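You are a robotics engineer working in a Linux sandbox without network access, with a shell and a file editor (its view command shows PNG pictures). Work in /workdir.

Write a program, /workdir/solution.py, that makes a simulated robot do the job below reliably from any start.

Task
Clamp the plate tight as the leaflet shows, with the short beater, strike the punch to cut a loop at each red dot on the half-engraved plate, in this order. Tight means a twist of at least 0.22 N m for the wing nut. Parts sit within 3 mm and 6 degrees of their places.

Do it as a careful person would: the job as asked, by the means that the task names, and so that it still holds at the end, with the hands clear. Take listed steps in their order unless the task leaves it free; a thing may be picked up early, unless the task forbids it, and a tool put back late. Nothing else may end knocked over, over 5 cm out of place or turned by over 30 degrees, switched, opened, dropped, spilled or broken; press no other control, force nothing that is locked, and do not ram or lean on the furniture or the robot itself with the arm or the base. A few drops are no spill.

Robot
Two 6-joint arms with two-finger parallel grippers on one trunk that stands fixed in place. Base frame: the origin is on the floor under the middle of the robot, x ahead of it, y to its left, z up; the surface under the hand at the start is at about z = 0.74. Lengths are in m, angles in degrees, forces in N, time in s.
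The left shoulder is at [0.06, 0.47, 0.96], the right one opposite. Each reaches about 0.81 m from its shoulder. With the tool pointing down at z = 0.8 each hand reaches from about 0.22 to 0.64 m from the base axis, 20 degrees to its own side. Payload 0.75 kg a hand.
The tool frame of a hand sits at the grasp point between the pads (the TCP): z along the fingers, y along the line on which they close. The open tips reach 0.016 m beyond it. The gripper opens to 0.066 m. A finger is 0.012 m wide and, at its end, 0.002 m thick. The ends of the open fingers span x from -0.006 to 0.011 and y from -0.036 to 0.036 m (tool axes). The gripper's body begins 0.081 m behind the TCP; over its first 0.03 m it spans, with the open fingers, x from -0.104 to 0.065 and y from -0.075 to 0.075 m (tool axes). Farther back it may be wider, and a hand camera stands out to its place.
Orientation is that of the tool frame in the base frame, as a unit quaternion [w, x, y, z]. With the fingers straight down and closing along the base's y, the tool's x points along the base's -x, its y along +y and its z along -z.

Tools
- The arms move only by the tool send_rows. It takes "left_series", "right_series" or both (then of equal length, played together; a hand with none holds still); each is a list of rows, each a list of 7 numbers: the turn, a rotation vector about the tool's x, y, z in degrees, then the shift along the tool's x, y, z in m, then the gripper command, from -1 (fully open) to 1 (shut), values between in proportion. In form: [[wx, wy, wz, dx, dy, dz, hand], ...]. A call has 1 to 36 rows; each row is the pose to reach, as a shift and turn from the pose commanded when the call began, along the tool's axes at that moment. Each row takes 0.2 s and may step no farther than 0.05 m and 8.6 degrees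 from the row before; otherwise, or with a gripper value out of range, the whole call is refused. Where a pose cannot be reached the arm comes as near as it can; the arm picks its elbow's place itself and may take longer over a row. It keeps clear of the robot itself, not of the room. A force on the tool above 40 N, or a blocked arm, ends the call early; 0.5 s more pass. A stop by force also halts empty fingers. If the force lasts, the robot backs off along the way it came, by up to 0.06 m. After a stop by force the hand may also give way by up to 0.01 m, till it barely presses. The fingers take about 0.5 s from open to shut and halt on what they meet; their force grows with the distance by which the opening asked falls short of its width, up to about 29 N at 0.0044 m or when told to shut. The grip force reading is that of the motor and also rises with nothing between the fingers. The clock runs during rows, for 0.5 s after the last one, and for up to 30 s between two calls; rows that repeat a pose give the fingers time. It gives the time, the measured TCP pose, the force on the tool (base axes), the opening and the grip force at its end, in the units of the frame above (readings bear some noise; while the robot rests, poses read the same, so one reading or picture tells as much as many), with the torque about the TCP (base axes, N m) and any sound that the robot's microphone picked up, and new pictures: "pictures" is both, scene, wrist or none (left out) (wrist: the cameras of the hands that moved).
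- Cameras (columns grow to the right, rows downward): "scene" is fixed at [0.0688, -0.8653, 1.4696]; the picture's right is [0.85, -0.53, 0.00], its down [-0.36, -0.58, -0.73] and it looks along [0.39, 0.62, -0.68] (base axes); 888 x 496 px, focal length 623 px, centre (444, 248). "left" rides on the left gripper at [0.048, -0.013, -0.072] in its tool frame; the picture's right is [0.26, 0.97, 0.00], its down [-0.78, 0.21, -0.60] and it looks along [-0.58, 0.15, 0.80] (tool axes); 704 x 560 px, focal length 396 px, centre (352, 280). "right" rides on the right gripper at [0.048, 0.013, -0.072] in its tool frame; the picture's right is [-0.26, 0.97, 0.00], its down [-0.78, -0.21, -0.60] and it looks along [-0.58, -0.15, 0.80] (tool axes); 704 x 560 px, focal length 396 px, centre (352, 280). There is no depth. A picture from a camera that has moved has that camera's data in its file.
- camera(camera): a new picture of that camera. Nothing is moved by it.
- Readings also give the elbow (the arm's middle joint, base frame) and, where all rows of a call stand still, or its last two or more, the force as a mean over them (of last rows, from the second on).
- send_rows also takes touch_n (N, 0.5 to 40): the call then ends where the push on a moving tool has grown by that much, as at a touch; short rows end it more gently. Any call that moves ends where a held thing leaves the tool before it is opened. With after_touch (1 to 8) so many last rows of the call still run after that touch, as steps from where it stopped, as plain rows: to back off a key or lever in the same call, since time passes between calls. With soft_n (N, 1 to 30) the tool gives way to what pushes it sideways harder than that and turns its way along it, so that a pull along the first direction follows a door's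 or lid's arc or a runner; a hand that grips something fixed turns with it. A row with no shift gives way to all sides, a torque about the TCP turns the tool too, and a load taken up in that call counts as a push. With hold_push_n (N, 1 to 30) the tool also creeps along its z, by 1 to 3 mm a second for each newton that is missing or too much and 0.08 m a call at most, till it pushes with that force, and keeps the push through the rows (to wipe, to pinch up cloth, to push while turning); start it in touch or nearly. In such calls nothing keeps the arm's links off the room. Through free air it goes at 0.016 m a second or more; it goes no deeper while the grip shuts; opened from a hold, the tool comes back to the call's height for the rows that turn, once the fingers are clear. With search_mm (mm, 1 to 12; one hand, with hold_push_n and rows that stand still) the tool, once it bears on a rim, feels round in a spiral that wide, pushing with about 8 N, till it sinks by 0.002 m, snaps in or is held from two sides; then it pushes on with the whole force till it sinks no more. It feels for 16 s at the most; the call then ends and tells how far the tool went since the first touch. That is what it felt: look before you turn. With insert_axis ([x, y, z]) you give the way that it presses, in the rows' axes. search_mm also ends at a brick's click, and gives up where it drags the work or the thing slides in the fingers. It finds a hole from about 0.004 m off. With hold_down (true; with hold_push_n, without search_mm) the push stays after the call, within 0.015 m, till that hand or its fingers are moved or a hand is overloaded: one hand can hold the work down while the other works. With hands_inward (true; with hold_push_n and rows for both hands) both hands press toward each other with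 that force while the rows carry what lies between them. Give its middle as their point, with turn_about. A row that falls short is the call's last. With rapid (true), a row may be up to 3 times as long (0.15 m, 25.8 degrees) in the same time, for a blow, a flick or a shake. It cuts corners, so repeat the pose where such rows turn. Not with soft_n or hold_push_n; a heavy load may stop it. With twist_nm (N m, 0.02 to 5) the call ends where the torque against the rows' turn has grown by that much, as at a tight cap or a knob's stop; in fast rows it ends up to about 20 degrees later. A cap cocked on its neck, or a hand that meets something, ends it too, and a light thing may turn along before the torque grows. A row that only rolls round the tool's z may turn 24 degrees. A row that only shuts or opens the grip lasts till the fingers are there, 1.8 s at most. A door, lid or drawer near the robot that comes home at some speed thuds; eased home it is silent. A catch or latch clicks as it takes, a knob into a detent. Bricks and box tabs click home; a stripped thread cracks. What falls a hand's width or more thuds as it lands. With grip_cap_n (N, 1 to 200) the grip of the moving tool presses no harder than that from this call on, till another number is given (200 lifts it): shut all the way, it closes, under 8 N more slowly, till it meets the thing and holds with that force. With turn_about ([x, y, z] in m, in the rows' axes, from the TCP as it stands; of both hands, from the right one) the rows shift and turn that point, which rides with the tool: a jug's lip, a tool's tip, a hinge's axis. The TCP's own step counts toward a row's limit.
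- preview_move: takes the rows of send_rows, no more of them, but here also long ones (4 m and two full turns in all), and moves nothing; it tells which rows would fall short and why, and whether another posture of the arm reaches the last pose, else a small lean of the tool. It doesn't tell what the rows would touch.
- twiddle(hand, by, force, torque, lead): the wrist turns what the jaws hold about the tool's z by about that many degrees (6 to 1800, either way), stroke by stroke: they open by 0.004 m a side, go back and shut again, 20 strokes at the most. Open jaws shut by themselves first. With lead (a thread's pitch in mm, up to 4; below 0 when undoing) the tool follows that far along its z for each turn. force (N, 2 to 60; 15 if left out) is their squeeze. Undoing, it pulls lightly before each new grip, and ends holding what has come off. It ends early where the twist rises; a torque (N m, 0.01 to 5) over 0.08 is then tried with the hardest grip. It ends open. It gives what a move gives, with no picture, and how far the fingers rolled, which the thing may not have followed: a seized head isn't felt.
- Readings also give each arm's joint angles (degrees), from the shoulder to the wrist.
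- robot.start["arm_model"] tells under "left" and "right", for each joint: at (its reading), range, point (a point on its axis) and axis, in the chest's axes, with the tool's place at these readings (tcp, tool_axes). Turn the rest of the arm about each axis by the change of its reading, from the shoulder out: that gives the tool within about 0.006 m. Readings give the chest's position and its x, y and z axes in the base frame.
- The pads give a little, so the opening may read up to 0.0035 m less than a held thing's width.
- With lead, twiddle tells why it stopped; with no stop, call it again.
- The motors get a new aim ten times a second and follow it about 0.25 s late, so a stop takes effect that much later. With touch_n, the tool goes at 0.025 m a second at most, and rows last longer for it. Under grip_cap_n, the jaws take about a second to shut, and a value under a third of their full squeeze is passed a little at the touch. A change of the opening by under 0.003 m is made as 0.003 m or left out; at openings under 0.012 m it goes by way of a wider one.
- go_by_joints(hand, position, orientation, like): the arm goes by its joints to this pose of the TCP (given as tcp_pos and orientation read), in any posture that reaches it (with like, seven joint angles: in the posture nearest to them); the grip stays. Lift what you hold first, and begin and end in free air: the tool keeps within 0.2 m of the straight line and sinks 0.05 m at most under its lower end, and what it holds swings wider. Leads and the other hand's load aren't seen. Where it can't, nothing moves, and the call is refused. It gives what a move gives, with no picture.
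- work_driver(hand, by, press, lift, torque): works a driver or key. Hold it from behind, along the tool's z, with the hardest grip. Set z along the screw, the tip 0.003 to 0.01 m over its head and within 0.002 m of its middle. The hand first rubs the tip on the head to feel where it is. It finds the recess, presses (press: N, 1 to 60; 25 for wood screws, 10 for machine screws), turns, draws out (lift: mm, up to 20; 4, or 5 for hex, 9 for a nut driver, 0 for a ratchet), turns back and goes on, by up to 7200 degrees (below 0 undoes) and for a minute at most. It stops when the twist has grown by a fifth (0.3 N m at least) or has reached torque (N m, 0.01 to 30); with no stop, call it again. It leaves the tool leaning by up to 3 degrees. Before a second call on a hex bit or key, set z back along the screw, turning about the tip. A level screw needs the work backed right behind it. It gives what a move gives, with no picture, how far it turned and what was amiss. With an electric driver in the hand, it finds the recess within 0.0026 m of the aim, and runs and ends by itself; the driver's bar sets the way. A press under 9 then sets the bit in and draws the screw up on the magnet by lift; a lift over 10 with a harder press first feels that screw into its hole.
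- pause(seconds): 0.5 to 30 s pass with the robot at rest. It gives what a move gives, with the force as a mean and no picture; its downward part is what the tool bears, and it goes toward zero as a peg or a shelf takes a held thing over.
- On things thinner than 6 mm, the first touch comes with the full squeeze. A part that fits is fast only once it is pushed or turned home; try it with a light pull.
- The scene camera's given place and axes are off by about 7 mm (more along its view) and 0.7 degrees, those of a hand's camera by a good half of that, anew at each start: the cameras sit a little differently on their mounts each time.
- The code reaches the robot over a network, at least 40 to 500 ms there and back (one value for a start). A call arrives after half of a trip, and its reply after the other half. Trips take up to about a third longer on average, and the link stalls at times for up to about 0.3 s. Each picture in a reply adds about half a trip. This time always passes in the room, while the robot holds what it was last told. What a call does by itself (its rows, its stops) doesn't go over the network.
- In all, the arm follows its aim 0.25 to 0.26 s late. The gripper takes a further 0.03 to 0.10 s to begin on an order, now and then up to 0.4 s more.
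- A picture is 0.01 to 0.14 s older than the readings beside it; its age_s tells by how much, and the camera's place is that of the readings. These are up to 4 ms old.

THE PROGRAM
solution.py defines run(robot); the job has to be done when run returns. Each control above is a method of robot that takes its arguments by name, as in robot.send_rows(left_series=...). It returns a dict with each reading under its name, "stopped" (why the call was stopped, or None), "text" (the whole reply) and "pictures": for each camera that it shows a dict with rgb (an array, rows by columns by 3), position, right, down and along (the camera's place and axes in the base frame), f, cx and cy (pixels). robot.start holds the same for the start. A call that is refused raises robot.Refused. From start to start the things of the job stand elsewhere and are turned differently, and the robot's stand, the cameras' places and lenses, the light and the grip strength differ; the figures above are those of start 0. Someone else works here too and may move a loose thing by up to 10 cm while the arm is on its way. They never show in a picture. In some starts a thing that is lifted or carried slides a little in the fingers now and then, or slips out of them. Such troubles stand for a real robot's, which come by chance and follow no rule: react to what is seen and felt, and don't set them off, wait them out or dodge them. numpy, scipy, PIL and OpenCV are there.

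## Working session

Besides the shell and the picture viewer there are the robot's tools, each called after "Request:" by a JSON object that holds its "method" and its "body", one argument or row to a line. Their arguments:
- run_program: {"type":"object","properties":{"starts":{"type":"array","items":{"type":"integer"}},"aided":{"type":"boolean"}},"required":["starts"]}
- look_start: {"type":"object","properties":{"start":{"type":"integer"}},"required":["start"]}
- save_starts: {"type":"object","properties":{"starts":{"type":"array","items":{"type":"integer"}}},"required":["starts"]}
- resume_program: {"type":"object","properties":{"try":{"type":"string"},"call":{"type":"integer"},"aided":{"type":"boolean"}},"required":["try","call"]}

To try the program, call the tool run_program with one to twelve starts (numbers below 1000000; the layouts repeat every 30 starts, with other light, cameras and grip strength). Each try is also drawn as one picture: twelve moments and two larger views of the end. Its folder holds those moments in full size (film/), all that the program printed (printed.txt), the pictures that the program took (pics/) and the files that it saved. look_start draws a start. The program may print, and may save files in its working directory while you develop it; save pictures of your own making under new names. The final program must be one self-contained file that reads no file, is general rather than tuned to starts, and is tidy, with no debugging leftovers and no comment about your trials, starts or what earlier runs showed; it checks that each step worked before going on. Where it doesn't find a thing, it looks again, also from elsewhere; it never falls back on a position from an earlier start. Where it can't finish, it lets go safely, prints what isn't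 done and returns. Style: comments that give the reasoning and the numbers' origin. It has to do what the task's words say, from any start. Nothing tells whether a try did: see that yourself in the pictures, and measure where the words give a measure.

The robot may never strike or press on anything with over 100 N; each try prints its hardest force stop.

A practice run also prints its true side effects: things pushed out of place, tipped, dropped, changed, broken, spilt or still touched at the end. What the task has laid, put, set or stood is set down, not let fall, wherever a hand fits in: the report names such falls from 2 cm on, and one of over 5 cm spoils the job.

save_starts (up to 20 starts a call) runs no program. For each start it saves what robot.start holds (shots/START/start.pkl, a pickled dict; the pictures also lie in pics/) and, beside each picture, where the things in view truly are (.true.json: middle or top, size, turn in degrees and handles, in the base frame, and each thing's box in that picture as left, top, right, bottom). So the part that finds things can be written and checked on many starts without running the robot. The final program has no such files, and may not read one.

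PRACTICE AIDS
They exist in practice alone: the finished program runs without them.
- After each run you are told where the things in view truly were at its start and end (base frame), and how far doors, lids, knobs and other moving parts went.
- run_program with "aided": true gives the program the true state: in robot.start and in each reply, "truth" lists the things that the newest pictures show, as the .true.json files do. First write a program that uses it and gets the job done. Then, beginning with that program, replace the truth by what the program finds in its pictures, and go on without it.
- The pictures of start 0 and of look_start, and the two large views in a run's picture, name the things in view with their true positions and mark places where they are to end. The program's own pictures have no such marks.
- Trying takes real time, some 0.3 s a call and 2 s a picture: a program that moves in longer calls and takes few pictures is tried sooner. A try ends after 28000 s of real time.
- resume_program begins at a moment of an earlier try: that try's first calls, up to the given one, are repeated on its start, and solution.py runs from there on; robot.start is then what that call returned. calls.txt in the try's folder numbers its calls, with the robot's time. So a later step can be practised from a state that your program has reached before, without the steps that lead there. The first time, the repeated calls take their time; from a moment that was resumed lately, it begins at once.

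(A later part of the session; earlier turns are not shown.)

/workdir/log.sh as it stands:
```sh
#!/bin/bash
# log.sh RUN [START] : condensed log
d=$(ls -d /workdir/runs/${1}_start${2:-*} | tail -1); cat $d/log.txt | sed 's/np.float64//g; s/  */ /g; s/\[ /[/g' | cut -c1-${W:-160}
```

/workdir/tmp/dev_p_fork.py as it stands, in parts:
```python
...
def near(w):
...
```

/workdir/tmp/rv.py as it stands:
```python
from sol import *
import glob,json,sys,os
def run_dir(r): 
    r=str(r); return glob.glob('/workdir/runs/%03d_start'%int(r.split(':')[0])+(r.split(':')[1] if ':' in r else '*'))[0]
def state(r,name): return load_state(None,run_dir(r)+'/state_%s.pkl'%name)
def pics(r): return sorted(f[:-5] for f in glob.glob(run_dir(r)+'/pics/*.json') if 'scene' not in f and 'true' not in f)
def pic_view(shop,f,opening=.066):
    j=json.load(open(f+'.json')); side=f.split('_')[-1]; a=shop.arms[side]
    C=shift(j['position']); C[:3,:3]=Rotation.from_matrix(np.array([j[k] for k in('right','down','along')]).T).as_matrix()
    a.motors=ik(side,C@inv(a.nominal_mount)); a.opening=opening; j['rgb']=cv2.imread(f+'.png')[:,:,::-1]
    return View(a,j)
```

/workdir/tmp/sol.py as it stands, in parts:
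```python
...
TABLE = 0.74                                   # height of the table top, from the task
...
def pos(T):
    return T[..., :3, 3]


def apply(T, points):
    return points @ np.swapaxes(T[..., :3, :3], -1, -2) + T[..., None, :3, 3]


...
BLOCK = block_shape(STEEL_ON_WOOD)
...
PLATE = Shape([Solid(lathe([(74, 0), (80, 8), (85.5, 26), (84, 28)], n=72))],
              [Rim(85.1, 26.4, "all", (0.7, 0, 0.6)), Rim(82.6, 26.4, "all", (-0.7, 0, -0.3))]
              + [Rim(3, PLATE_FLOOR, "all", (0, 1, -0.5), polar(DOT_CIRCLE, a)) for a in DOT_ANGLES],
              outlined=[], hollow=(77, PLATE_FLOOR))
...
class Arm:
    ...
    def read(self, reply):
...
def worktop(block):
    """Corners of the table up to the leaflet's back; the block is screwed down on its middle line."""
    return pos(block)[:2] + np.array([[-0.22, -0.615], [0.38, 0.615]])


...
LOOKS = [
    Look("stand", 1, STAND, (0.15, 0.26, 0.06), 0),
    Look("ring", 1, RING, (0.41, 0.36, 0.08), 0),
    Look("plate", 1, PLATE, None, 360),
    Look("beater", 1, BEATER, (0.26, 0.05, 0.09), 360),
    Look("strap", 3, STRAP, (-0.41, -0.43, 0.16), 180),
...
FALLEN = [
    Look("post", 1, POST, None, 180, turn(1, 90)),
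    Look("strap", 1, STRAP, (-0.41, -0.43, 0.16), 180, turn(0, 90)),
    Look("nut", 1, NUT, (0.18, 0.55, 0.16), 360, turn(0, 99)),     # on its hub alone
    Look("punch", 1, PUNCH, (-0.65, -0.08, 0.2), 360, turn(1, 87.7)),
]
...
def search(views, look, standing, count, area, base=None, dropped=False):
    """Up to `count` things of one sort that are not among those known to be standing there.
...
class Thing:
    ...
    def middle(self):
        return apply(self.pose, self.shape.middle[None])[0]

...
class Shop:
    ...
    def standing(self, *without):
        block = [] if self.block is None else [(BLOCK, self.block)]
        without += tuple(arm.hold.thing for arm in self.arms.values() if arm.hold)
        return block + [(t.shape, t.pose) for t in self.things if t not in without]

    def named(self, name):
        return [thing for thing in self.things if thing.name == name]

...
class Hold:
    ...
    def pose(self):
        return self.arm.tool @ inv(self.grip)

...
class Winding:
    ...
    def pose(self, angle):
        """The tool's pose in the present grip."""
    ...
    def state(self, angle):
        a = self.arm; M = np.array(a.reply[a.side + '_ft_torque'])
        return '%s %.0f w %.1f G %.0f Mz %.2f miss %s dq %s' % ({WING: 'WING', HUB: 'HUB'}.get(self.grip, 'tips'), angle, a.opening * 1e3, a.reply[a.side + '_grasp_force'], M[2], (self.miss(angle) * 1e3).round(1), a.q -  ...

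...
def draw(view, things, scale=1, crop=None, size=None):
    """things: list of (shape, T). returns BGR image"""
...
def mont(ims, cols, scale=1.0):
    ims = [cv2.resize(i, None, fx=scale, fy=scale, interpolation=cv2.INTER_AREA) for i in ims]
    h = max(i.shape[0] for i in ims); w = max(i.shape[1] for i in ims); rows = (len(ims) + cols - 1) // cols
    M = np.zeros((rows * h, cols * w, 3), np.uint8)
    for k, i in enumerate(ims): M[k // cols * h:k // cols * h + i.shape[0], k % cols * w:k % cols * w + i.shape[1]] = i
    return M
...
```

```bash
cd /workdir && cat runs/083_start165/pics/341_right.json | head -c 600; echo; cat src/dev_util.py; cat tmp/m.py; sed -n 255,275p runs/083_start165/calls.txt
```

```text
{"position": [0.6035, -0.4868, 1.0457], "right": [0.3329, 0.9363, 0.1122], "down": [0.5465, -0.2885, 0.7861], "along": [0.7685, -0.2005, -0.6077], "f": 395.8, "cx": 352.0, "cy": 280.0, "age_s": 0.029}


import pickle
np.set_printoptions(linewidth=200, suppress=True, precision=2)
def draw(view, things, scale=1, crop=None, size=None):
    """things: list of (shape, T). returns BGR image"""
    im = np.clip(view.image, 0, 255).astype(np.uint8)[:, :, ::-1].copy()
    o = np.zeros(2)
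    if crop is not None:
        c = view.project(np.asarray(crop[0], float)[None])[0]; w = int(crop[1] * view.f / np.linalg.norm(crop[0] - pos(view.camera)))
        o = np.clip(np.round(c - w), -5000, 5000); M = np.float32([[1, 0, -o[0]], [0, 1, -o[1]]]); im = cv2.warpAffine(im, M, (2 * w, 2 * w))
        scale = (size or 400) / (2 * w)
    im = cv2.resize(im, None, fx=scale, fy=scale, interpolation=cv2.INTER_CUBIC if scale > 1 else cv2.INTER_AREA)
    for shape, T in things:
        P, n, c = outline(view, shape, T, 4.0)
        if not len(P): continue
        W = apply(T, P); hid = view.hidden(W)
        for uv, h in zip(view.project(W), hid):
            x = ((uv - o + .5) * scale - .5) * 16
            if abs(x).max() < 1e6: cv2.circle(im, (int(x[0]), int(x[1])), 14, (0, 0, 255) if h else (0, 255, 0), -1, cv2.LINE_AA, 4)
    return im
def mont(ims, cols, scale=1.0):
    ims = [cv2.resize(i, None, fx=scale, fy=scale, interpolation=cv2.INTER_AREA) for i in ims]
    h = max(i.shape[0] for i in ims); w = max(i.shape[1] for i in ims); rows = (len(ims) + cols - 1) // cols
    M = np.zeros((rows * h, cols * w, 3), np.uint8)
    for k, i in enumerate(ims): M[k // cols * h:k // cols * h + i.shape[0], k % cols * w:k % cols * w + i.shape[1]] = i
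    return M
class FakeArm:
    pass
def pack(v):
    return dict(side=v.arm.side, motors=v.motors, opening=v.opening, rgb=v.rgb, f=v.f, c=v.centre, offsets=v.arm.offsets.copy(), mount=v.arm.mount.copy())
def unpack(d, cal=None):
    a = FakeArm(); a.side, a.motors, a.opening = d['side'], d['motors'], d['opening']
    a.offsets, a.mount = (d['offsets'], d['mount']) if cal is None else cal[d['side']]
    return View(a, dict(rgb=d['rgb'], f=d['f'], cx=d['c'][0] + .5, cy=d['c'][1] + .5))
_vinit = View.__init__
def _init(self, arm, picture):
    _vinit(self, arm, picture); self.rgb = picture['rgb']
View.__init__ = _init
NAMES={'round anvil':('anvil',ANVIL),'leather ring':('ring',RING),'half-engraved plate':('plate',PLATE),'heel post':('post',POST),'clamp strap':('strap',STRAP),'wing nut':('nut',NUT),'short beater':('beater',BEATER),'teal punch':('punch',PUNCH),'punch stand':('stand',STAND),'leaflet':('leaflet',LEAFLET)}
def truth_pose(t):
    n,sh=NAMES[t['name']]
    return n,sh,shift(t['centre'])@turn(2,t['yaw']+(90 if n in('plate','leaflet') else 0))@turn(0,t['tilt'] if n!='punch' else 0)@shift(-sh.middle)
DBG={'n':0,'calls':0}; SEEN=set()
class Counting:
    def __init__(s,r): s.r=r
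    def __getattr__(s,n):
        a=getattr(s.r,n)
        if n in('send_rows','go_by_joints','camera','pause','twiddle','preview_move'):
            def f(**k):
                DBG['calls']+=1; r=a(**k); DBG['t']=r.get('time_s',0) if isinstance(r,dict) else 0
                for l in r.get('text','').split('\n'):
                    if 'sound' in l.lower() or 'hear' in l.lower(): LOG('SOUND '+l)
                    elif not l.startswith(('time_s','left','right','chest')) and l.strip() not in ('','done','Done.'):
                        key=''.join(c for c in l if c.isalpha())
                        if key not in SEEN or 'short' in l or 'reach' in l: LOG('TEXT '+l)
                        SEEN.add(key)
                return r
            return f
        return a
def dbg(tag,*a):
    out=[tag]; view=None; th=None; things=[]
    for x in a:
        if isinstance(x,View): view=x
        elif isinstance(x,Thing): th=x; out.append(x.name)
        elif isinstance(x,tuple) and isinstance(x[-1],Fit): out.append('m%.2f/%d'%(x[1].match,x[1].count)); things.append((x[0],x[1].pose))
        elif isinstance(x,Fit):
            out.append('m%.2f/%d'%(x.match,x.count)); things.append((BLOCK if things or th is None else th.shape,x.pose))
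            if len(things)==1 and th is not None and tag=='take': out.append(str(((pos(x.pose)-pos(th.pose))*1e3).round(1)))
        elif isinstance(x,float): out.append('%.4g'%x)
        else: out.append(str(x))
    if view is not None:
        DBG['n']+=1; out.append('#%d'%DBG['n']); cv2.imwrite('d%03d.jpg'%DBG['n'],draw(view,things),[1,88])
    LOG(' '.join(out))
def LOG(s):
    with open('log.txt','a') as f: f.write('[%d %.0fs] %s\n'%(DBG['calls'],DBG.get('t',0),s))
def save_state(shop,name):
    rs=[(a,a.robot) for a in shop.arms.values()]
    for a,r in rs: a.robot=None
    import io
    pickle.dump((shop_state(shop),dict(DBG)),open('state_%s.pkl'%name,'wb'))
    for a,r in rs: a.robot=r
    LOG('STATE %s at call %d'%(name,DBG['calls']))
def shop_state(shop):
    arms={s:{k:v for k,v in a.__dict__.items() if k not in('view','reply','robot','hold')} for s,a in shop.arms.items()}
    for s,a in shop.arms.items(): arms[s]['held']=a.hold and (shop.things.index(a.hold.thing),a.hold.grip)
    c=shop.calibration
    return dict(arms=arms,views={s:pack(a.view) for s,a in shop.arms.items()},cal={k:v for k,v in c.__dict__.items() if k!='arms'},things=[(t.name,t.pose,t.placed) for t in shop.things])
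SHAPES={n:s for n,s in NAMES.values()}
def load_state(robot,path):
    st,d=pickle.load(open(path,'rb')); DBG.update(d); shop=Shop.__new__(Shop); shop.arms={}
    for s,v in st['arms'].items():
        a=Arm.__new__(Arm); a.adrift=False; a.__dict__.update(v); a.robot=robot; a.hold=None; a.view=unpack(st['views'][s]); a.view.arm=a; shop.arms[s]=a
    shop.calibration=Calibration(shop.arms); shop.calibration.__dict__.update(st['cal']); shop.rng=np.random.default_rng(0); shop.things=[]; shop.in_the_way=[]; shop.waiting=None
    for n,T,p in st['things']:
        t=Thing(n,SHAPES[n],T); t.placed=p; shop.things.append(t)
    for a in shop.arms.values():
        if getattr(a,'held',None): t=shop.things[a.held[0]]; a.hold=Hold(shop,a,t,KINDS[t.name],a.held[1])
    return shop
def dev_places(shop):
    places=leaflet_places()
    for p in places:
        for t in shop.things:
            if t.name==p.name and t.placed and np.linalg.norm(pos(shop.block@p.pose)-pos(t.pose))<.02: p.thing=t
    return places
def tru(shop,a,name,near=None):
    out=[]
    for t in a.reply.get('truth',[]):
        if NAMES.get(t['name'],[0])[0]==name and (near is None or np.linalg.norm(t['centre']-near)<.04):
            out.append('%s y%s t%s'%((apply(inv(shop.block),np.array([t['centre']]))[0]*1e3).round(1),t['yaw'],t['tilt']))
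    return ' '.join(out)
import sys,cv2,glob,numpy as np
# m.py run cols scale names...
r=glob.glob('/workdir/runs/%03d_*'%int(sys.argv[1].split(':')[0])+(sys.argv[1].split(':')[1] if ':' in sys.argv[1] else ''))[0]; cols=int(sys.argv[2]); sc=float(sys.argv[3])
ims=[cv2.imread(r+'/d%03d.jpg'%int(n) if n.isdigit() else r+'/'+n) for n in sys.argv[4:]]
ims=[cv2.resize(i,None,fx=sc,fy=sc,interpolation=cv2.INTER_AREA) for i in ims]
h=max(i.shape[0] for i in ims); w=max(i.shape[1] for i in ims); M=np.zeros(((len(ims)+cols-1)//cols*h,cols*w,3),np.uint8)
for k,i in enumerate(ims): M[k//cols*h:k//cols*h+i.shape[0],k%cols*w:k%cols*w+i.shape[1]]=i
cv2.imwrite('/workdir/tmp/a.png',M)
255 562.6 s send_rows
256 564.4 s send_rows
257 565.9 s send_rows
258 566.9 s send_rows
259 568.4 s send_rows
260 570.1 s send_rows
261 572.7 s send_rows
262 573.9 s send_rows
263 575.2 s send_rows
264 576.0 s send_rows
265 577.0 s go_by_joints
266 578.9 s send_rows
267 582.8 s send_rows
268 583.8 s send_rows
269 587.0 s send_rows
270 587.8 s send_rows
271 597.7 s send_rows
272 598.6 s send_rows
273 601.4 s send_rows
274 602.8 s send_rows
275 605.5 s send_rows
```

```bash
cd /workdir/tmp && cat > fa.py <<'E'
from rv import *
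import sol
def case(r,st,name,nums,near,which=None,show=True):
    shop=state(r,st); R=run_dir(r)
    views=[pic_view(shop,glob.glob(R+'/pics/%03d_*.json'%n)[0][:-5],0) for n in nums]
    t=min([t for t in shop.named(name)],key=lambda t:np.linalg.norm(t.middle[:2]-(which or near)[:2]))
    shop.things.remove(t); standing=shop.standing(); near=np.array([*near[:2],TABLE+.02])
    area=np.clip([near[:2]-.16,near[:2]+.16],*worktop(shop.block))
    bases=[None]+[b for b in standing if b[0] in (BLOCK,PLATE)]
    out=[]
    ex=sol.examine
    def spy(views,look,guess,others,dropped):
        f=ex(views,look,guess,others,dropped); out.append((f,look)); return f
    sol.examine=spy
    for look in [l for l in LOOKS+FALLEN if l.name==name]:
        for base in bases:
            patch=area if base is None else np.clip(pos(base[1])[:2]+np.array([[-1],[1]])*base[0].radius,*area)
            if (patch[1]-patch[0]).min()>.02: sol.search(views,look,standing,1,patch,base,True)
    sol.examine=ex
    for f,look in sorted(out,key=lambda x:-x[0].rank)[:8]:
        print(apply(f.pose,look.shape.middle[None])[0]*1e3,f.pose[2,:3],'m%.2f n%d rank %.2f'%(f.match,f.count,f.rank))
    if show: cv2.imwrite('a.png',mont([draw(v,[(l.shape,f.pose) for f,l in sorted(out,key=lambda x:-x[0].rank)[:4]],1.2) for v in views],2))
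    return shop,views,out
if __name__=='__main__':
    case('83:165','p3','post',[333,335],(.56,-.31))
E
python3 fa.py
```

```text
[ 610.25 -450.6   749.05] [-1. -0. -0.] m0.74 n27 rank 0.92
[ 590.28 -464.14  749.02] [-1. -0. -0.] m0.45 n32 rank 0.58
[ 558.75 -395.    749.  ] [-1. -0.  0.] m0.50 n6 rank 0.56
[ 514.65 -432.23  749.05] [-1. -0.  0.] m0.26 n64 rank 0.40
[ 620.71 -466.31  748.95] [-1. -0.  0.] m0.29 n56 rank 0.38
[ 492.84 -451.65  749.01] [-1.  0.  0.] m0.21 n60 rank 0.34
[ 538.67 -412.7   749.  ] [-1.  0. -0.] m0.19 n29 rank 0.29
[ 638.54 -446.28  749.  ] [-1. -0.  0.] m0.15 n53 rank 0.24
```

View /workdir/tmp/a.png

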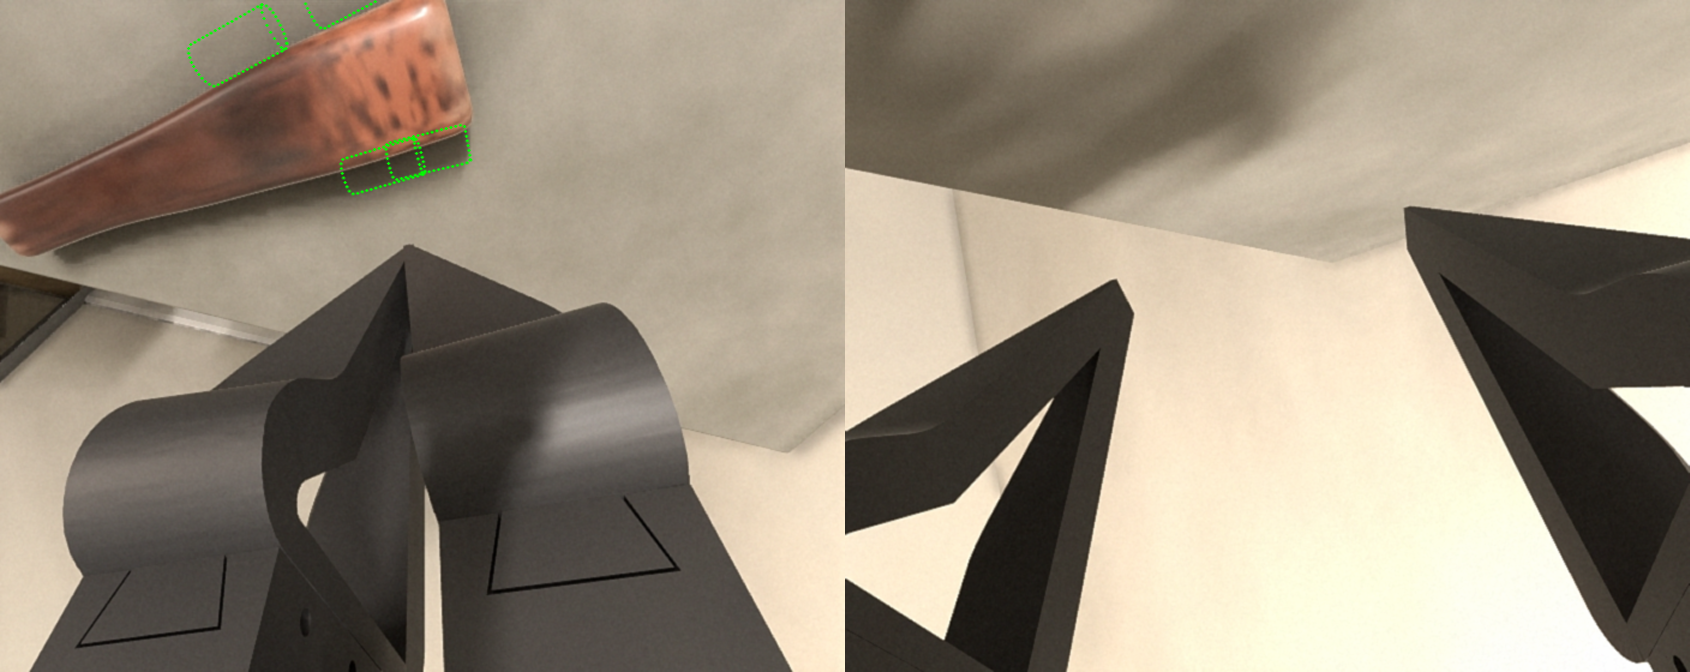

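```bash
cd /workdir/tmp && python3 - <<'E'
from rv import *
R=run_dir('83:165'); P=pics('83:165')
for n in (1,10,29,30,31,32):
    d=cv2.resize(cv2.imread(R+'/d%03d.jpg'%n),(44,35),interpolation=cv2.INTER_AREA).astype(float)
    e=[abs(cv2.resize(cv2.imread(f+'.png'),(44,35),interpolation=cv2.INTER_AREA)-d).mean() for f in P]
    k=int(np.argmin(e)); print(n,k,P[k].split('/')[-1],min(e))
print([p.split('/')[-1] for p in P])
E
grep -n "#1$\|#10$\|#29$\|#30$\|#31$\|#32$" ../runs/083_start165/log.txt | cut -c1-60
```

```text
1 24 066_right 0.8372294372294372
10 37 181_left 1.4179653679653679
29 56 295_right 0.7642857142857142
30 57 304_right 0.5456709956709956
31 60 313_right 0.6976190476190476
32 63 335_right 0.7707792207792208
['000_left', '000_right', '005_right', '007_right', '011_right', '013_right', '016_right', '019_right', '021_right', '024_right', '026_right', '029_right', '031_right', '035_left', '038_left', '041_left', '043_left', '046_left', '049_left', '052_left', '055_left', '057_left', '060_left', '062_left', '066_right', '093_right', '095_right', '099_right', '117_right', '119_right', '124_left', '136_left', '142_left', '144_left', '149_left', '160_left', '163_left', '181_left', '184_left', '187_left', '192_left', '202_left', '205_left', '212_left', '219_left', '222_left', '230_left', '233_left', '237_right', '246_right', '259_left', '267_left', '269_left', '273_left', '278_left', '291_left', '295_right', '304_right', '308_right', '310_right', '313_right', '331_right', '333_right', '335_right', '341_right', '343_right', '345_right', '347_right', '350_right', '366_right', '368_right', '371_right', '376_right', '378_right', '380_right', '382_right', '384_right', '401_right', '403_right', '406_right', '411_right', '413_right', '415_right', '417_right', '419_right',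 '436_right', '438_right', '440_right', '445_right', '448_right', '450_right', '464_right', '466_right', '469_right', '474_right', '476_right', '478_right', '480_right', '482_right', '484_right', '486_right', '488_right', '491_right', '507_right', '509_right', '512_right', '517_right', '519_right', '521_right', '523_right', '525_right', '527_right', '529_right', '531_right', '534_right', '539_right', '541_right']
11:[50 141s] take strap m0.97/151 [-0.8  1.5  0. ] #1
69:[152 330s] align ring m0.92/52 m1.00/31 [-0.04  0.07 -0.1
139:[255 563s] take post m0.84/109 [-1.3  0.1 -1. ] #29
147:[264 576s] dropped post [ 0.56 -0.31  0.85] [133.4   4.3
151:[272 599s] take post m0.60/50 [ 2.7 -1.3  0.1] #31
164:[293 653s] take post m0.03/103 [-1.3  0.6 -0.1] #32
```

```bash
cd /workdir/tmp && python3 - <<'E'
from fa import *
case('83:165','p3','post',[308,310],(.56,-.31))
E
```

```text
[ 605.45 -450.05  748.91] [-1. -0. -0.] m1.00 n13 rank 1.13
[ 587.03 -269.62  748.49] [-1.  0.  0.] m0.45 n105 rank 0.85
[ 511.23 -231.49  760.02] [ 0. -0.  1.] m0.47 n35 rank 0.67
[ 669.87 -154.29  759.97] [ 0. -0.  1.] m0.56 n9 rank 0.66
[ 573.32 -273.82  760.02] [0. 0. 1.] m0.38 n77 rank 0.55
[ 484.9  -242.34  749.02] [-1. -0. -0.] m0.38 n42 rank 0.55
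[ 597.63 -282.75  748.94] [-1.  0. -0.] m0.32 n91 rank 0.47
[ 582.8  -258.81  759.86] [-0.  0.  1.] m0.30 n79 rank 0.39
```

View /workdir/tmp/a.png

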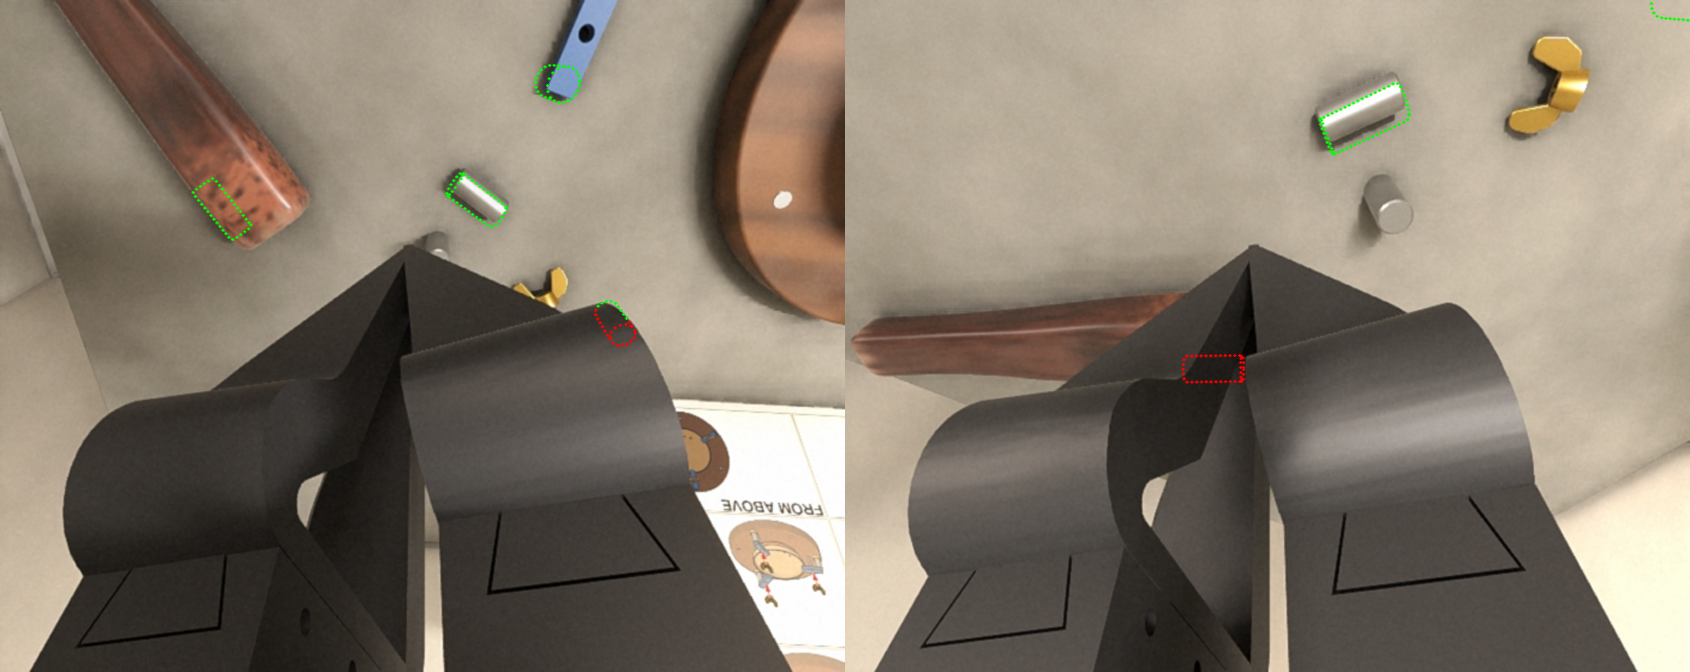

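```bash
cd /workdir && W=200 ./log.sh 083 156 | grep -B14 -A4 "TROUBLE" | cut -c1-200 | head -70; for s in 150 151 152 154 155 156 157 159 179; do echo "$s: $(grep -c ' blow ' runs/083_start$s/log.txt) blows: $(grep ' blow ' runs/083_start$s/log.txt | sed 's/.*blow //' | cut -d']' -f1,2 | cut -c1-22 | tr '\n' '|') misses $(grep -c ' miss ' runs/083_start$s/log.txt)"; done
python3 - <<'E'
import cv2,numpy as np,re
ims=[]
for s in (150,151,152,154,155,156,157,159,179):
    n=int(re.findall(r'end.*#(\d+)',open(f'runs/083_start{s}/log.txt').read())[-1])
    im=cv2.imread(f'runs/083_start{s}/d{n:03d}.jpg')[40:340,130:580]; cv2.putText(im,str(s),(5,20),0,.7,(0,255,0),2); ims.append(cv2.resize(im,None,fx=1.25,fy=1.25))
cv2.imwrite('tmp/a.png',np.vstack([np.hstack(ims[i:i+3]) for i in (0,3,6)]))
E
```

```text
[1166 2158s] descend 1 0.1098 -0.1195 1.268 11.19
[1168 2162s] grip tips -11 w 40.1 G 25 Mz 0.00 miss [0.1 0.1 -0.6] dq [0.06 -0.05 -0.06 -0.81 -0.15 1.26]
[1173 2169s] stroke 2198 False False [0.12 0.12 0.1 ] [40.1 40.1 40.1 40.1]
[1176 2176s] glance nut m0.95/59 [0.05 1.03 0.91] lag 0 [109.6 3.9 64.7] y67.0 t0 [110.7 2.9 45.7] y3.0 t0 #124
[1176 2176s] strap strap m1.00/76 3.464 0.5061
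[1176 2176s] advance False True 33.47 0.9106
[1177 2178s] hover HUB 30 w 58.0 G 0 Mz 0.14 miss [-1.2 -0.3 8.8] dq [0.04 -0.16 1.05 0.06 -0.17 -0.29]
[1178 2179s] glance nut m0.85/60 [0.23 0.68 0.82] lag 0 [109.6 3.9 64.7] y67.0 t0 [110.7 2.9 45.7] y3.0 t0 #125
[1178 2179s] strap strap m0.99/90 3.142 0.4903
[1179 2181s] line_up 0 1.04 0.3784
[1181 2183s] descend 1 -0.06896 0.09868 4.776 11
[1184 2188s] grip HUB 30 w 14.2 G 33 Mz 0.07 miss [0.3 1.3 -2.4] dq [0.16 0.18 -0.59 -0.1 0.14 -0.34]
[1185 2189s] TEXT stops so far: 1, the hardest at 40 N
[1185 2189s] TEXT stopped in row 4 (right hand): the force on the tool passed its limit at 40 N (the readings are from after the stop); the commanded pose is now the measured one
[1185 2189s] TROUBLE stopped in row 4 (right hand): the force on the tool passed its limit at 40 N (the readings are from after the stop); the commanded pose is now the measured one
[1188 2193s] anchor [-0.01 0. 0.15 -0.12 -0.03 0.15]
[1191 2198s] glance nut m0.95/55 [0.32 0.08 0.67] lag -9 [109.6 3.9 64.7] y58.0 t0 [110.7 2.9 45.7] y3.0 t0 #126
[1191 2198s] strap strap m1.00/78 3.309 0.4813
[1192 2200s] hover HUB 21 w 58.0 G 0 Mz 0.13 miss [-0.6 -1.5 7.4] dq [0. -0.05 1.05 -0.27 -0.32 0.13]
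[1193 2201s] glance nut m0.79/62 [0.34 0.42 0.76] lag 0 [109.6 3.9 64.7] y58.0 t0 [110.7 2.9 45.7] y3.0 t0 #127
[1193 2201s] strap strap m1.00/85 2.876 0.4204
[1194 2203s] line_up 0 0.8656 0.352
[1195 2204s] descend 0 -0.1814 -0.0495 2.077 9.884
[1198 2208s] grip HUB 22 w 4.8 G 33 Mz 0.18 miss [1.9 3.3 2.4] dq [0.19 0.15 -1.14 0.12 -0.11 0.22]
[1200 2212s] TROUBLE stopped in row 4 (right hand): the force on the tool passed its limit at 40 N (the readings are from after the stop); the commanded pose is now the measured one
[1203 2216s] anchor [0.01 0.02 -0.05 -0.19 0.03 0.19]
[1206 2221s] glance nut m0.78/50 [-0.02 -0.17 0.41] lag -16 [109.6 3.9 64.7] y41.0 t0 [110.7 2.9 45.7] y2.0 t0 #128
[1206 2221s] strap strap m0.96/82 2.798 0.4699
[1207 2224s] hover HUB 6 w 58.0 G 0 Mz 0.03 miss [-2. -0.4 9.2] dq [0.08 -0.23 1.07 -0.03 -0.08 -0.04]
150: 3 blows: 0 [0.07] True [-38.8  |1 [0.07] True [-42.6  |2 [0.07] True [-35.3 -| misses 117
151: 3 blows: 0 [0.07] True [-51.6  |1 [0.07] True [-55.7  |2 [0.07] True [-49.8 -| misses 123
152: 3 blows: 0 [0.07] True [-47.9  |1 [0.07] True [-53.3  |2 [0.07] True [-47.6 -| misses 121
154: 3 blows: 0 [0.07] True [-48.4  |1 [0.07] True [-53.4  |2 [0.07] True [-47.4 -| misses 88
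155: 3 blows: 0 [0.07] True [-46.4  |1 [0.07] True [-50.6  |2 [0.07] True [-46.7 -| misses 100
156: 3 blows: 0 [0.07] True [-44.6  |1 [0.07] True [-47.3  |2 [0.07] True [-42.  -| misses 126
157: 3 blows: 0 [0.07] True [-45.1  |1 [0.07] True [-49.1  |2 [0.07] True [-42.1 -| misses 116
159: 3 blows: 0 [0.07] True [-40.9  |1 [0.07] True [-46.1  |2 [0.07] True [-39.3 -| misses 121
179: 3 blows: 0 [0.07] True [-40.5  |1 [0.07] True [-44.5  |2 [0.07] True [-39.5 -| misses 117
```

View /workdir/tmp/a.png

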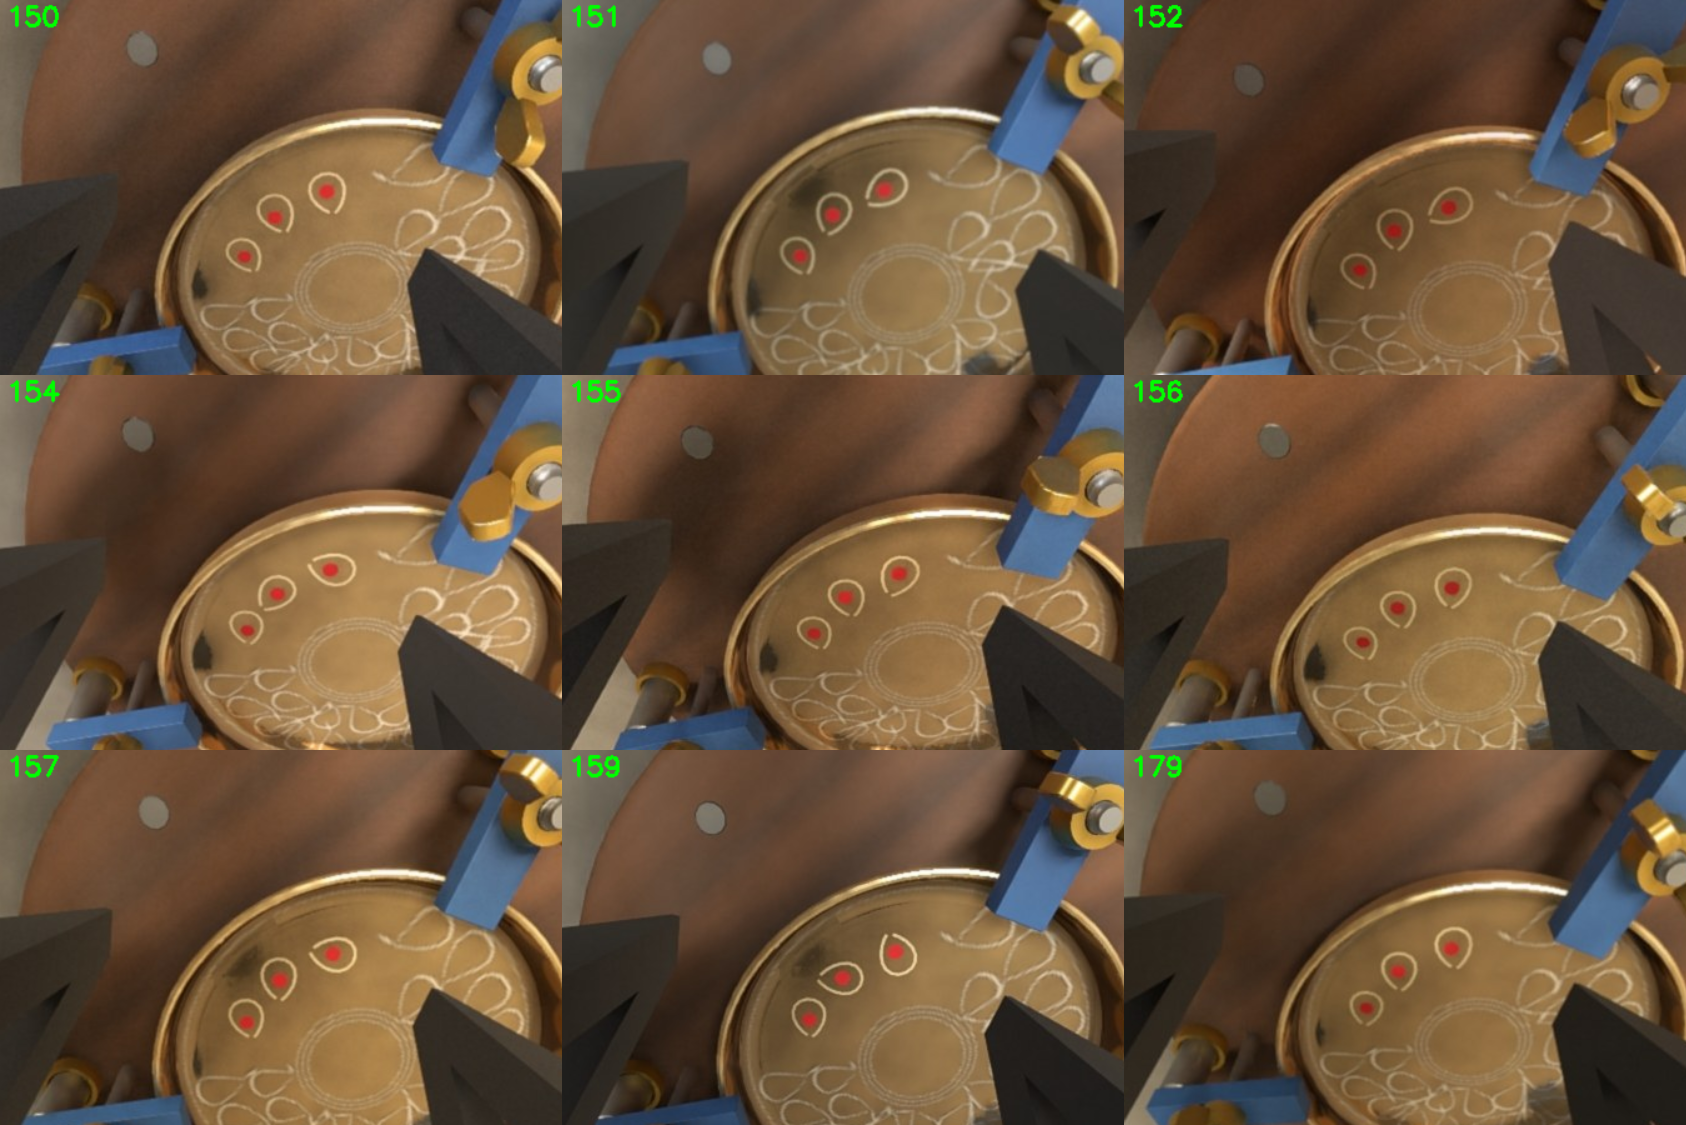

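```bash
cd /workdir && cat src/80_screw.py
```

```text
# ----------------------------------------------------------------------------------------------
# Turning the wing nuts. An upright hand takes a nut by the tips of its wings and rolls it half a
# turn at a time. Over the far stud the hand has to slant, and a slanted hand can swing only a
# quarter turn round the stud; so there it takes the nut by its tips and by one wing in turn.
# ----------------------------------------------------------------------------------------------

RUN_DOWN = 2150                                 # degrees from where a nut hangs to where it meets the strap
# The twist reading that leaves 0.22 N m well behind. An upright hand's is good to 0.08 N m; in a
# slanted hand's, the friction of all joints adds up to 0.2.
TIGHT_UPRIGHT, TIGHT_SLANTED = 0.33, 0.48
# A spot of the nut (toward the hand, up), the spot of the pads that goes there (tool x, z), the opening
# that is asked and the openings of a good grip; all in mm.
NutGrip = namedtuple("NutGrip", "spot pad asked fits")
# The tips span 40.6 mm. Asking 5 mm less gives the full squeeze; but should they slip, the fingers
# do not close past the wings, which would wedge the nut loose again.
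TIPS_UPRIGHT = NutGrip((0, 19), (0, 8), 35.5, (33, 44))
TIPS_SLANTED = NutGrip((0, 21.5), (0, 5), 35.5, (33, 44))
WING = NutGrip((13, 20), (0, 11), 0, (1.5, 8))  # 12 mm of lever, so 0.25 N m pry weak fingers open
HUB = NutGrip((0, 11), (9, 8), 0, (1.5, 22))    # both wings lie between the pads: thrice the lever, but 20 degrees of play
CLEAR_OF_NUT, HOVER = 58 * MM, 14 * MM
ROLL = np.array([0, 0, 0, 0, 0, 1.0])
STRAP_END = Kind("strap", STRAP, 0, 18, [(pinch((-28, 0, 8), 0, p, 11), steep(p)) for p in PITCHES], HALF_TURN)


def skew_of(shop, place):
    return wrap(heading((inv(shop.block @ place.pose) @ place.thing.pose)[:3, 0]), 180)


def straighten(shop, place):
    """Turns a strap back that has swung round its stud: the fingers shut on one of its ends,
    square to how it should lie, and give it time to follow if the nut bears on it."""
    strap, kind = place.thing, STRAP_END

    def back():
        return about(pos(strap.pose), turn(2, -np.clip(skew_of(shop, place), -10, 10)))

    square = back()
    station = Station(kind, square @ strap.pose, shop.terrain(strap), (kind.width, kind.wide))
    move = Move(kind, station, station)
    dbg("straighten", move.side, move.cost, skew_of(shop, place) + STRAP_SKEW, angle_between((move.start @ move.grip)[:3, 2], -EZ))
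    arm = shop.arms[move.side]
    tool = approach(shop, arm, strap, inv(square) @ move.start @ move.grip, kind.wide) if np.isfinite(move.cost) else None
    if tool is not None:
        arm.descend(arm.line_up(back() @ tool, 7 * MM))
        arm.set_grip(0)
        dbg("squeeze", arm.opening, skew_of(shop, place) + STRAP_SKEW, tru(shop, arm, 'strap', strap.middle))
        arm.send([arm.command] * 30)
        dbg("squeezed", arm.opening, arm.look(), tru(shop, arm, 'strap', strap.middle))
        arm.set_grip(kind.wide)
        arm.rise(0.04)


class Winding:
    """Works one nut. The hand's `angle` round the stud is zero when it points away from its shoulder."""

    def __init__(self, shop, nut, under):
        """`under`: the place of the strap that the nut bears on."""
        self.shop, self.nut, self.under = shop, nut, under
        self.stud, self.wings = pos(nut.pose)[:2], heading(nut.pose[:3, 0])
        self.turned, self.gap = 0.0, np.inf     # degrees gone, and the height over the strap as last seen
        self.idle = []                          # angles and twists read while the nut ran free
        self.bears, self.fixes = False, 0       # whether a grip has given way; how often the strap was straightened
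        side = nearest_side(nut.middle)
        self.arm, self.outward = shop.arms[side], heading(nut.middle - SHOULDER[side])
        # The least slant that keeps elbow and wrist well bent. `share` of a stroke is made by swinging
        # round the stud and the rest by rolling, which tips the fingers but needs no reach.
        for self.span, self.share, self.slant in itertools.chain(
                itertools.product([180], [0], range(0, 13, 2)),
                itertools.product([90], (1, 0.9, 0.8, 0.7, 0.6), range(20, 54, 2))):
            self.tips = self.grip = TIPS_SLANTED if self.share else TIPS_UPRIGHT
            q = ik(side, self.pose(np.array([0, self.span / 2])))
            if q[:, 2].min() > 34 and q[:, 4].min() > 19:
                dbg("winding", side, self.span, self.share, self.slant)
                return
        raise Failed("no hand reaches a nut to turn it")

    @property
    def foot(self):
        return self.shop.block[2, 3] + np.interp(self.turned, [0, RUN_DOWN], [NUT_LOOSE, STRAP_TOP]) * MM

    @property
    def angle(self):
        return wrap(heading(self.arm.tool[:3, 1]) - 90 - self.outward)

    def pose(self, angle):
        """The tool's pose in the present grip."""
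        (out, up), (side, depth) = np.array([self.grip.spot, self.grip.pad]) * MM
        swing = self.share * np.clip(angle, -45, 45)
        rest = np.radians(angle - swing)
        roll = np.degrees(np.arctan2(np.sin(rest), np.cos(rest) * np.cos(np.radians(self.slant))))
        return (shift(*self.stud, self.foot + up) @ shift(*-polar(out, self.outward + angle), 0)
                @ pointing(self.outward + swing, self.slant) @ turn(2, -roll) @ shift(-side, 0, -depth))

    def arc(self, first, last, up=0.0):
        """Postures from one angle to another, both included."""
        angles = np.linspace(first, last, 2 + int(abs(first - last) * self.share / 7.6))
        return [posture(self.arm.side, shift(up * EZ) @ self.pose(angle), self.arm.q) for angle in angles]

    def roll(self, degrees):
        self.arm.ease([self.arm.aim - ROLL * degrees], 0.055)

    def miss(self, angle):
        """How far the pads are from where they should be."""
        return pos((self.arm.tool - self.pose(angle)) @ shift(0.01 * EZ))

    def glance(self):
        """Sees where the nut is for this arm and how its wings stand; tells whether it is seen."""
        nut, view, fits = self.nut, self.arm.look(), []
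        guess = shift(*self.stud, self.foot) @ turn(2, self.wings)
        for lag in (0, 25, -25, 50, 75, 100, -50):
            fits.append(fit_shape([view], NUT, guess @ turn(2, lag), freedom([2.5] * 3, [1, 1, 15]),
                                  (22, 14, 8, 5, 3, 3), self.shop.solids(nut.middle, nut)))
            if fits[-1].match > 0.7:
                break
        fit = max(fits, key=lambda fit: fit.match)
        lag = wrap(heading(fit.pose[:3, 0]) - self.wings - 40, 180) + 40
        dbg("glance", nut, view, fit, (pos(fit.pose) - pos(guess)) * 1e3, "lag %.0f" % lag, tru(self.shop, self.arm, 'nut', nut.middle), tru(self.shop, self.arm, 'strap', nut.middle))
        if fit.match > 0.45:
            self.stud, self.wings = pos(fit.pose)[:2], self.wings + lag
            self.turned = self.turned and max(self.turned - lag, 0)
            self.gap = fit.pose[2, 3] - self.shop.block[2, 3] - STRAP_TOP * MM
            nut.pose = shift(*pos(nut.pose)[:2], self.foot) @ turn(2, self.wings)
            strap = self.under.thing
            below = fit_shape([view], STRAP, shift(*self.stud - pos(strap.pose)[:2], 0) @ strap.pose,
                              freedom([1.5] * 3, [0.5, 0.5, 6]), (18, 11, 7, 4, 3, 3), self.shop.solids(nut.middle, strap))
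            dbg("strap", strap, below, wrap(heading((inv(self.shop.block @ self.under.pose) @ below.pose)[:3, 0]), 180) + STRAP_SKEW, np.degrees(np.sqrt(inv(below.information)[5, 5])) if below.match else 0)
            if below.match > 0.5:
                strap.pose = strap.pose @ turn(2, heading((inv(strap.pose) @ below.pose)[:3, 0]))
        return fit.match > 0.45

    def sight(self):
        """Comes to the nut from anywhere."""
        shop, arm, terrain = self.shop, self.arm, self.shop.terrain()
        arm.open_to(MAX_OPENING)
        for angle in (20, -25, 45):
            shop.travel(arm, lookout(shop, arm, self.nut, self.pose(angle), terrain), terrain)
            if self.glance():
                return
        raise Moved(self.nut)

    def choose(self):
        """Picks the grip that suits the wings; gives the angles at which the stroke begins and ends."""
        wings = self.wings - self.outward
        # For the last strokes the tips are taken askew, so that the squeeze helps the turn.
        lead = 15 * (self.turned > RUN_DOWN - self.span)
        if not self.share:
            return wrap(wings - 110, 180) + 20 + lead, -90
        # To hand the nut over from one strong grip to the other, the hand rolls on past the ends of its swing.
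        swing = 45 * self.share
        last, play = (-swing - 32, 33) if self.bears else (-45, 8)
        wings = (wings - last - play) % 180 + last + play
        if wings < 53:
            self.grip = HUB if self.bears else WING
            return min(wings, 45), last
        self.grip = self.tips
        return min(wings - 90 + lead, swing + 17 if lead else 45), -45

    def state(self, angle):
        a = self.arm; M = np.array(a.reply[a.side + '_ft_torque'])
        return '%s %.0f w %.1f G %.0f Mz %.2f miss %s dq %s' % ({WING: 'WING', HUB: 'HUB'}.get(self.grip, 'tips'), angle, a.opening * 1e3, a.reply[a.side + '_grasp_force'], M[2], (self.miss(angle) * 1e3).round(1), a.q - a.aim)

    def take(self):
        """Swings back and takes the nut; gives the angles for the stroke, or None if that went amiss."""
        arm, (start, last) = self.arm, self.choose()
        arm.open_to(CLEAR_OF_NUT)
        if self.share or abs(self.miss(self.angle)).max() > 4 * MM:
            # Coming down to the hover leaves the shoulder's friction taken up for the last bit.
            arm.follow(self.arc(self.angle, start, HOVER + 8 * MM) + [arm.dipped(self.arc(start, start)[0], -HOVER)], 0.03)
        else:
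            self.roll(start - self.angle)
        dbg("hover", self.state(start))
        if not self.glance():
            return self.sight()
        start, last = self.choose()
        if abs(start - self.angle) > 30:
            return None
        if abs(self.miss(start)).max() > 2.5 * MM:
            arm.descend(arm.line_up(self.pose(start), HOVER - 2 * MM, 0.01 * EZ, 1.5 * MM), speed=0.006)
        elif abs(start - self.angle) > 3:
            self.roll(start - self.angle)
        if abs(self.miss(start)).max() > 4 * MM:
            dbg("MISS", self.state(start))
            return None
        arm.set_grip(self.grip.asked * MM)
        dbg("grip", self.state(start))
        if self.grip.fits[0] < arm.opening / MM < self.grip.fits[1]:
            return start, last
        return arm.set_grip(CLEAR_OF_NUT)

    def twist(self, angle):
        """The twist on the nut: the reading, less what the joints' friction gave at this angle before."""
        reading = self.arm.reply[self.arm.side + "_ft_torque"][2]
        angles, readings = np.array(self.idle or [(0, reading)]).T
        weights = np.exp(-0.5 * ((angles - angle) / 8) ** 2) + 1e-3
        if self.turned < RUN_DOWN - self.span - 50 and reading < TIGHT_UPRIGHT:
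            self.idle.append((angle, reading))
        return reading - np.average(readings, weights=weights)

    def stroke(self, start, last):
        """Turns the nut as far as the hand goes, or till it resists. Tells whether two of three
        readings in a row showed it tight, and whether the grip gave way."""
        arm, angle, up = self.arm, start, 0.0
        twists, openings, tight, gave = [0.0, 0.0], [arm.opening], False, False
        try:
            while angle > last and not (tight or gave):
                # Till it has caught the thread, the nut is kept down so that it stays on its stud.
                loose, late = self.turned < 200, self.turned + start - angle > RUN_DOWN - 30
                # Once it bears, the twist grows by 0.004 N m a degree, and the strap creeps as long as that lasts.
                step = min(12 if late else 16 if loose or self.share else 31, angle - last)
                if self.share:
                    # A hand that sagged as it swings would come to bear on the strap.
                    up = -3 * MM if loose else np.clip(up - 0.6 * self.miss(angle)[2], -2 * MM, 6 * MM)
                    arm.ease(self.arc(angle, angle - step, up)[1:], 0.02)
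                else:
                    self.roll(-step)
                angle -= step
                twists.append(self.twist(angle))
                openings.append(arm.opening)
                tight = np.median(twists[-3:]) > (TIGHT_SLANTED if self.share else TIGHT_UPRIGHT)
                gave = (arm.opening < max(openings) - 1.5 * MM if self.grip is self.tips else
                        arm.opening > min(openings) + (3 if self.grip is HUB else 1.5) * MM)
                if self.miss(angle)[2] * (1 if loose else -1) > 5.5 * MM:
                    break
        except Lost:
            gave = True
        self.wings, self.turned = self.wings - start + self.angle, self.turned + start - self.angle
        if self.turned > RUN_DOWN - 30:
            with contextlib.suppress(Lost):
                arm.relax()
        # Round the hub the fingers are low, and opened wide they might strike the strap.
        with contextlib.suppress(Lost):
            arm.set_grip(arm.opening + 7 * MM if self.grip is HUB else CLEAR_OF_NUT)
        dbg("stroke", int(self.turned), tight, gave, np.array(twists[2:]), *([(np.array(openings) * 1e3).round(1)] if self.turned > RUN_DOWN else []))
        return tight, gave

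    def mind_strap(self, skew, play):
        """Straightens the strap if it lies more than `play` degrees off that skew; tells whether it had to."""
        if abs(skew_of(self.shop, self.under) + STRAP_SKEW - skew) < play + 0.3 * self.fixes:
            return False
        self.fixes += 1
        self.arm.rise(0.03)
        straighten(self.shop, self.under)
        self.sight()
        return True

    def advance(self):
        """Makes a stroke; tells whether the nut is tight. It also is when it no longer follows a strong
        grip: with the weakest squeeze, 21 N, the tips give 0.35 N m and the hub more."""
        angles = self.take()
        if angles is None:
            return False
        before, (tight, gave) = self.turned, self.stroke(*angles)
        if self.turned < RUN_DOWN and not (tight or gave or self.grip is HUB):
            return False
        tried = gave if self.grip is HUB else self.grip is self.tips and self.turned - before > 20
        self.arm.rise(0.03)
        self.sight()
        # Seen from close by, a nut looks up to 2.5 mm higher than it is.
        down = self.turned > RUN_DOWN - 300 and self.gap < 4 * MM
        self.bears |= down and gave
        dbg("advance", tight, tried, self.turned - before, self.gap * 1e3)
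        return down and (tight or tried and self.turned - before < 8)

    def wind(self, tighten):
        """Runs the nut down till it is just short of the strap, or tightens it."""
        done = False
        self.sight()
        for _ in range(60):
            if not tighten and self.turned > RUN_DOWN - 200:
                return self.arm.rise(0.03)
            try:
                if not done:
                    self.mind_strap(STRAP_SKEW, 2.3 if tighten and self.turned < RUN_DOWN - 50 else 10)
                    done = self.advance()
                elif not self.mind_strap(0, 4):
                    return
            except (Lost, Stopped) as trouble:
                if isinstance(trouble, Moved) and trouble.thing is self.nut:
                    raise
                self.arm.open_to(CLEAR_OF_NUT)
                get_clear(self.shop, trouble)
                self.sight()
        raise Failed("a nut does not get tight")


def tighten_clamp(shop, places):
    """All nuts are run down before any is tightened, so that the plate is not tipped."""
    straps, nuts = ([place for place in places if place.name == name] for name in ("strap", "nut"))
    windings = {place: Winding(shop, place.thing, under) for place, under in zip(nuts, straps)}
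    steps = [(place, False) for place in nuts[::-1]] + [(place, True) for place in nuts]
    for attempt in range(len(steps) + 3):
        place, tight = steps[0]
        try:
            windings[place].wind(tight)
            steps.pop(0)
        except Moved as trouble:                # it has come off its stud
            recover(shop, place.thing, trouble)
            place.thing.placed = False
            fit_part(shop, place)
            windings[place] = Winding(shop, place.thing, windings[place].under)
        if not steps:
            return
    raise Failed("a nut keeps coming off its stud")
```

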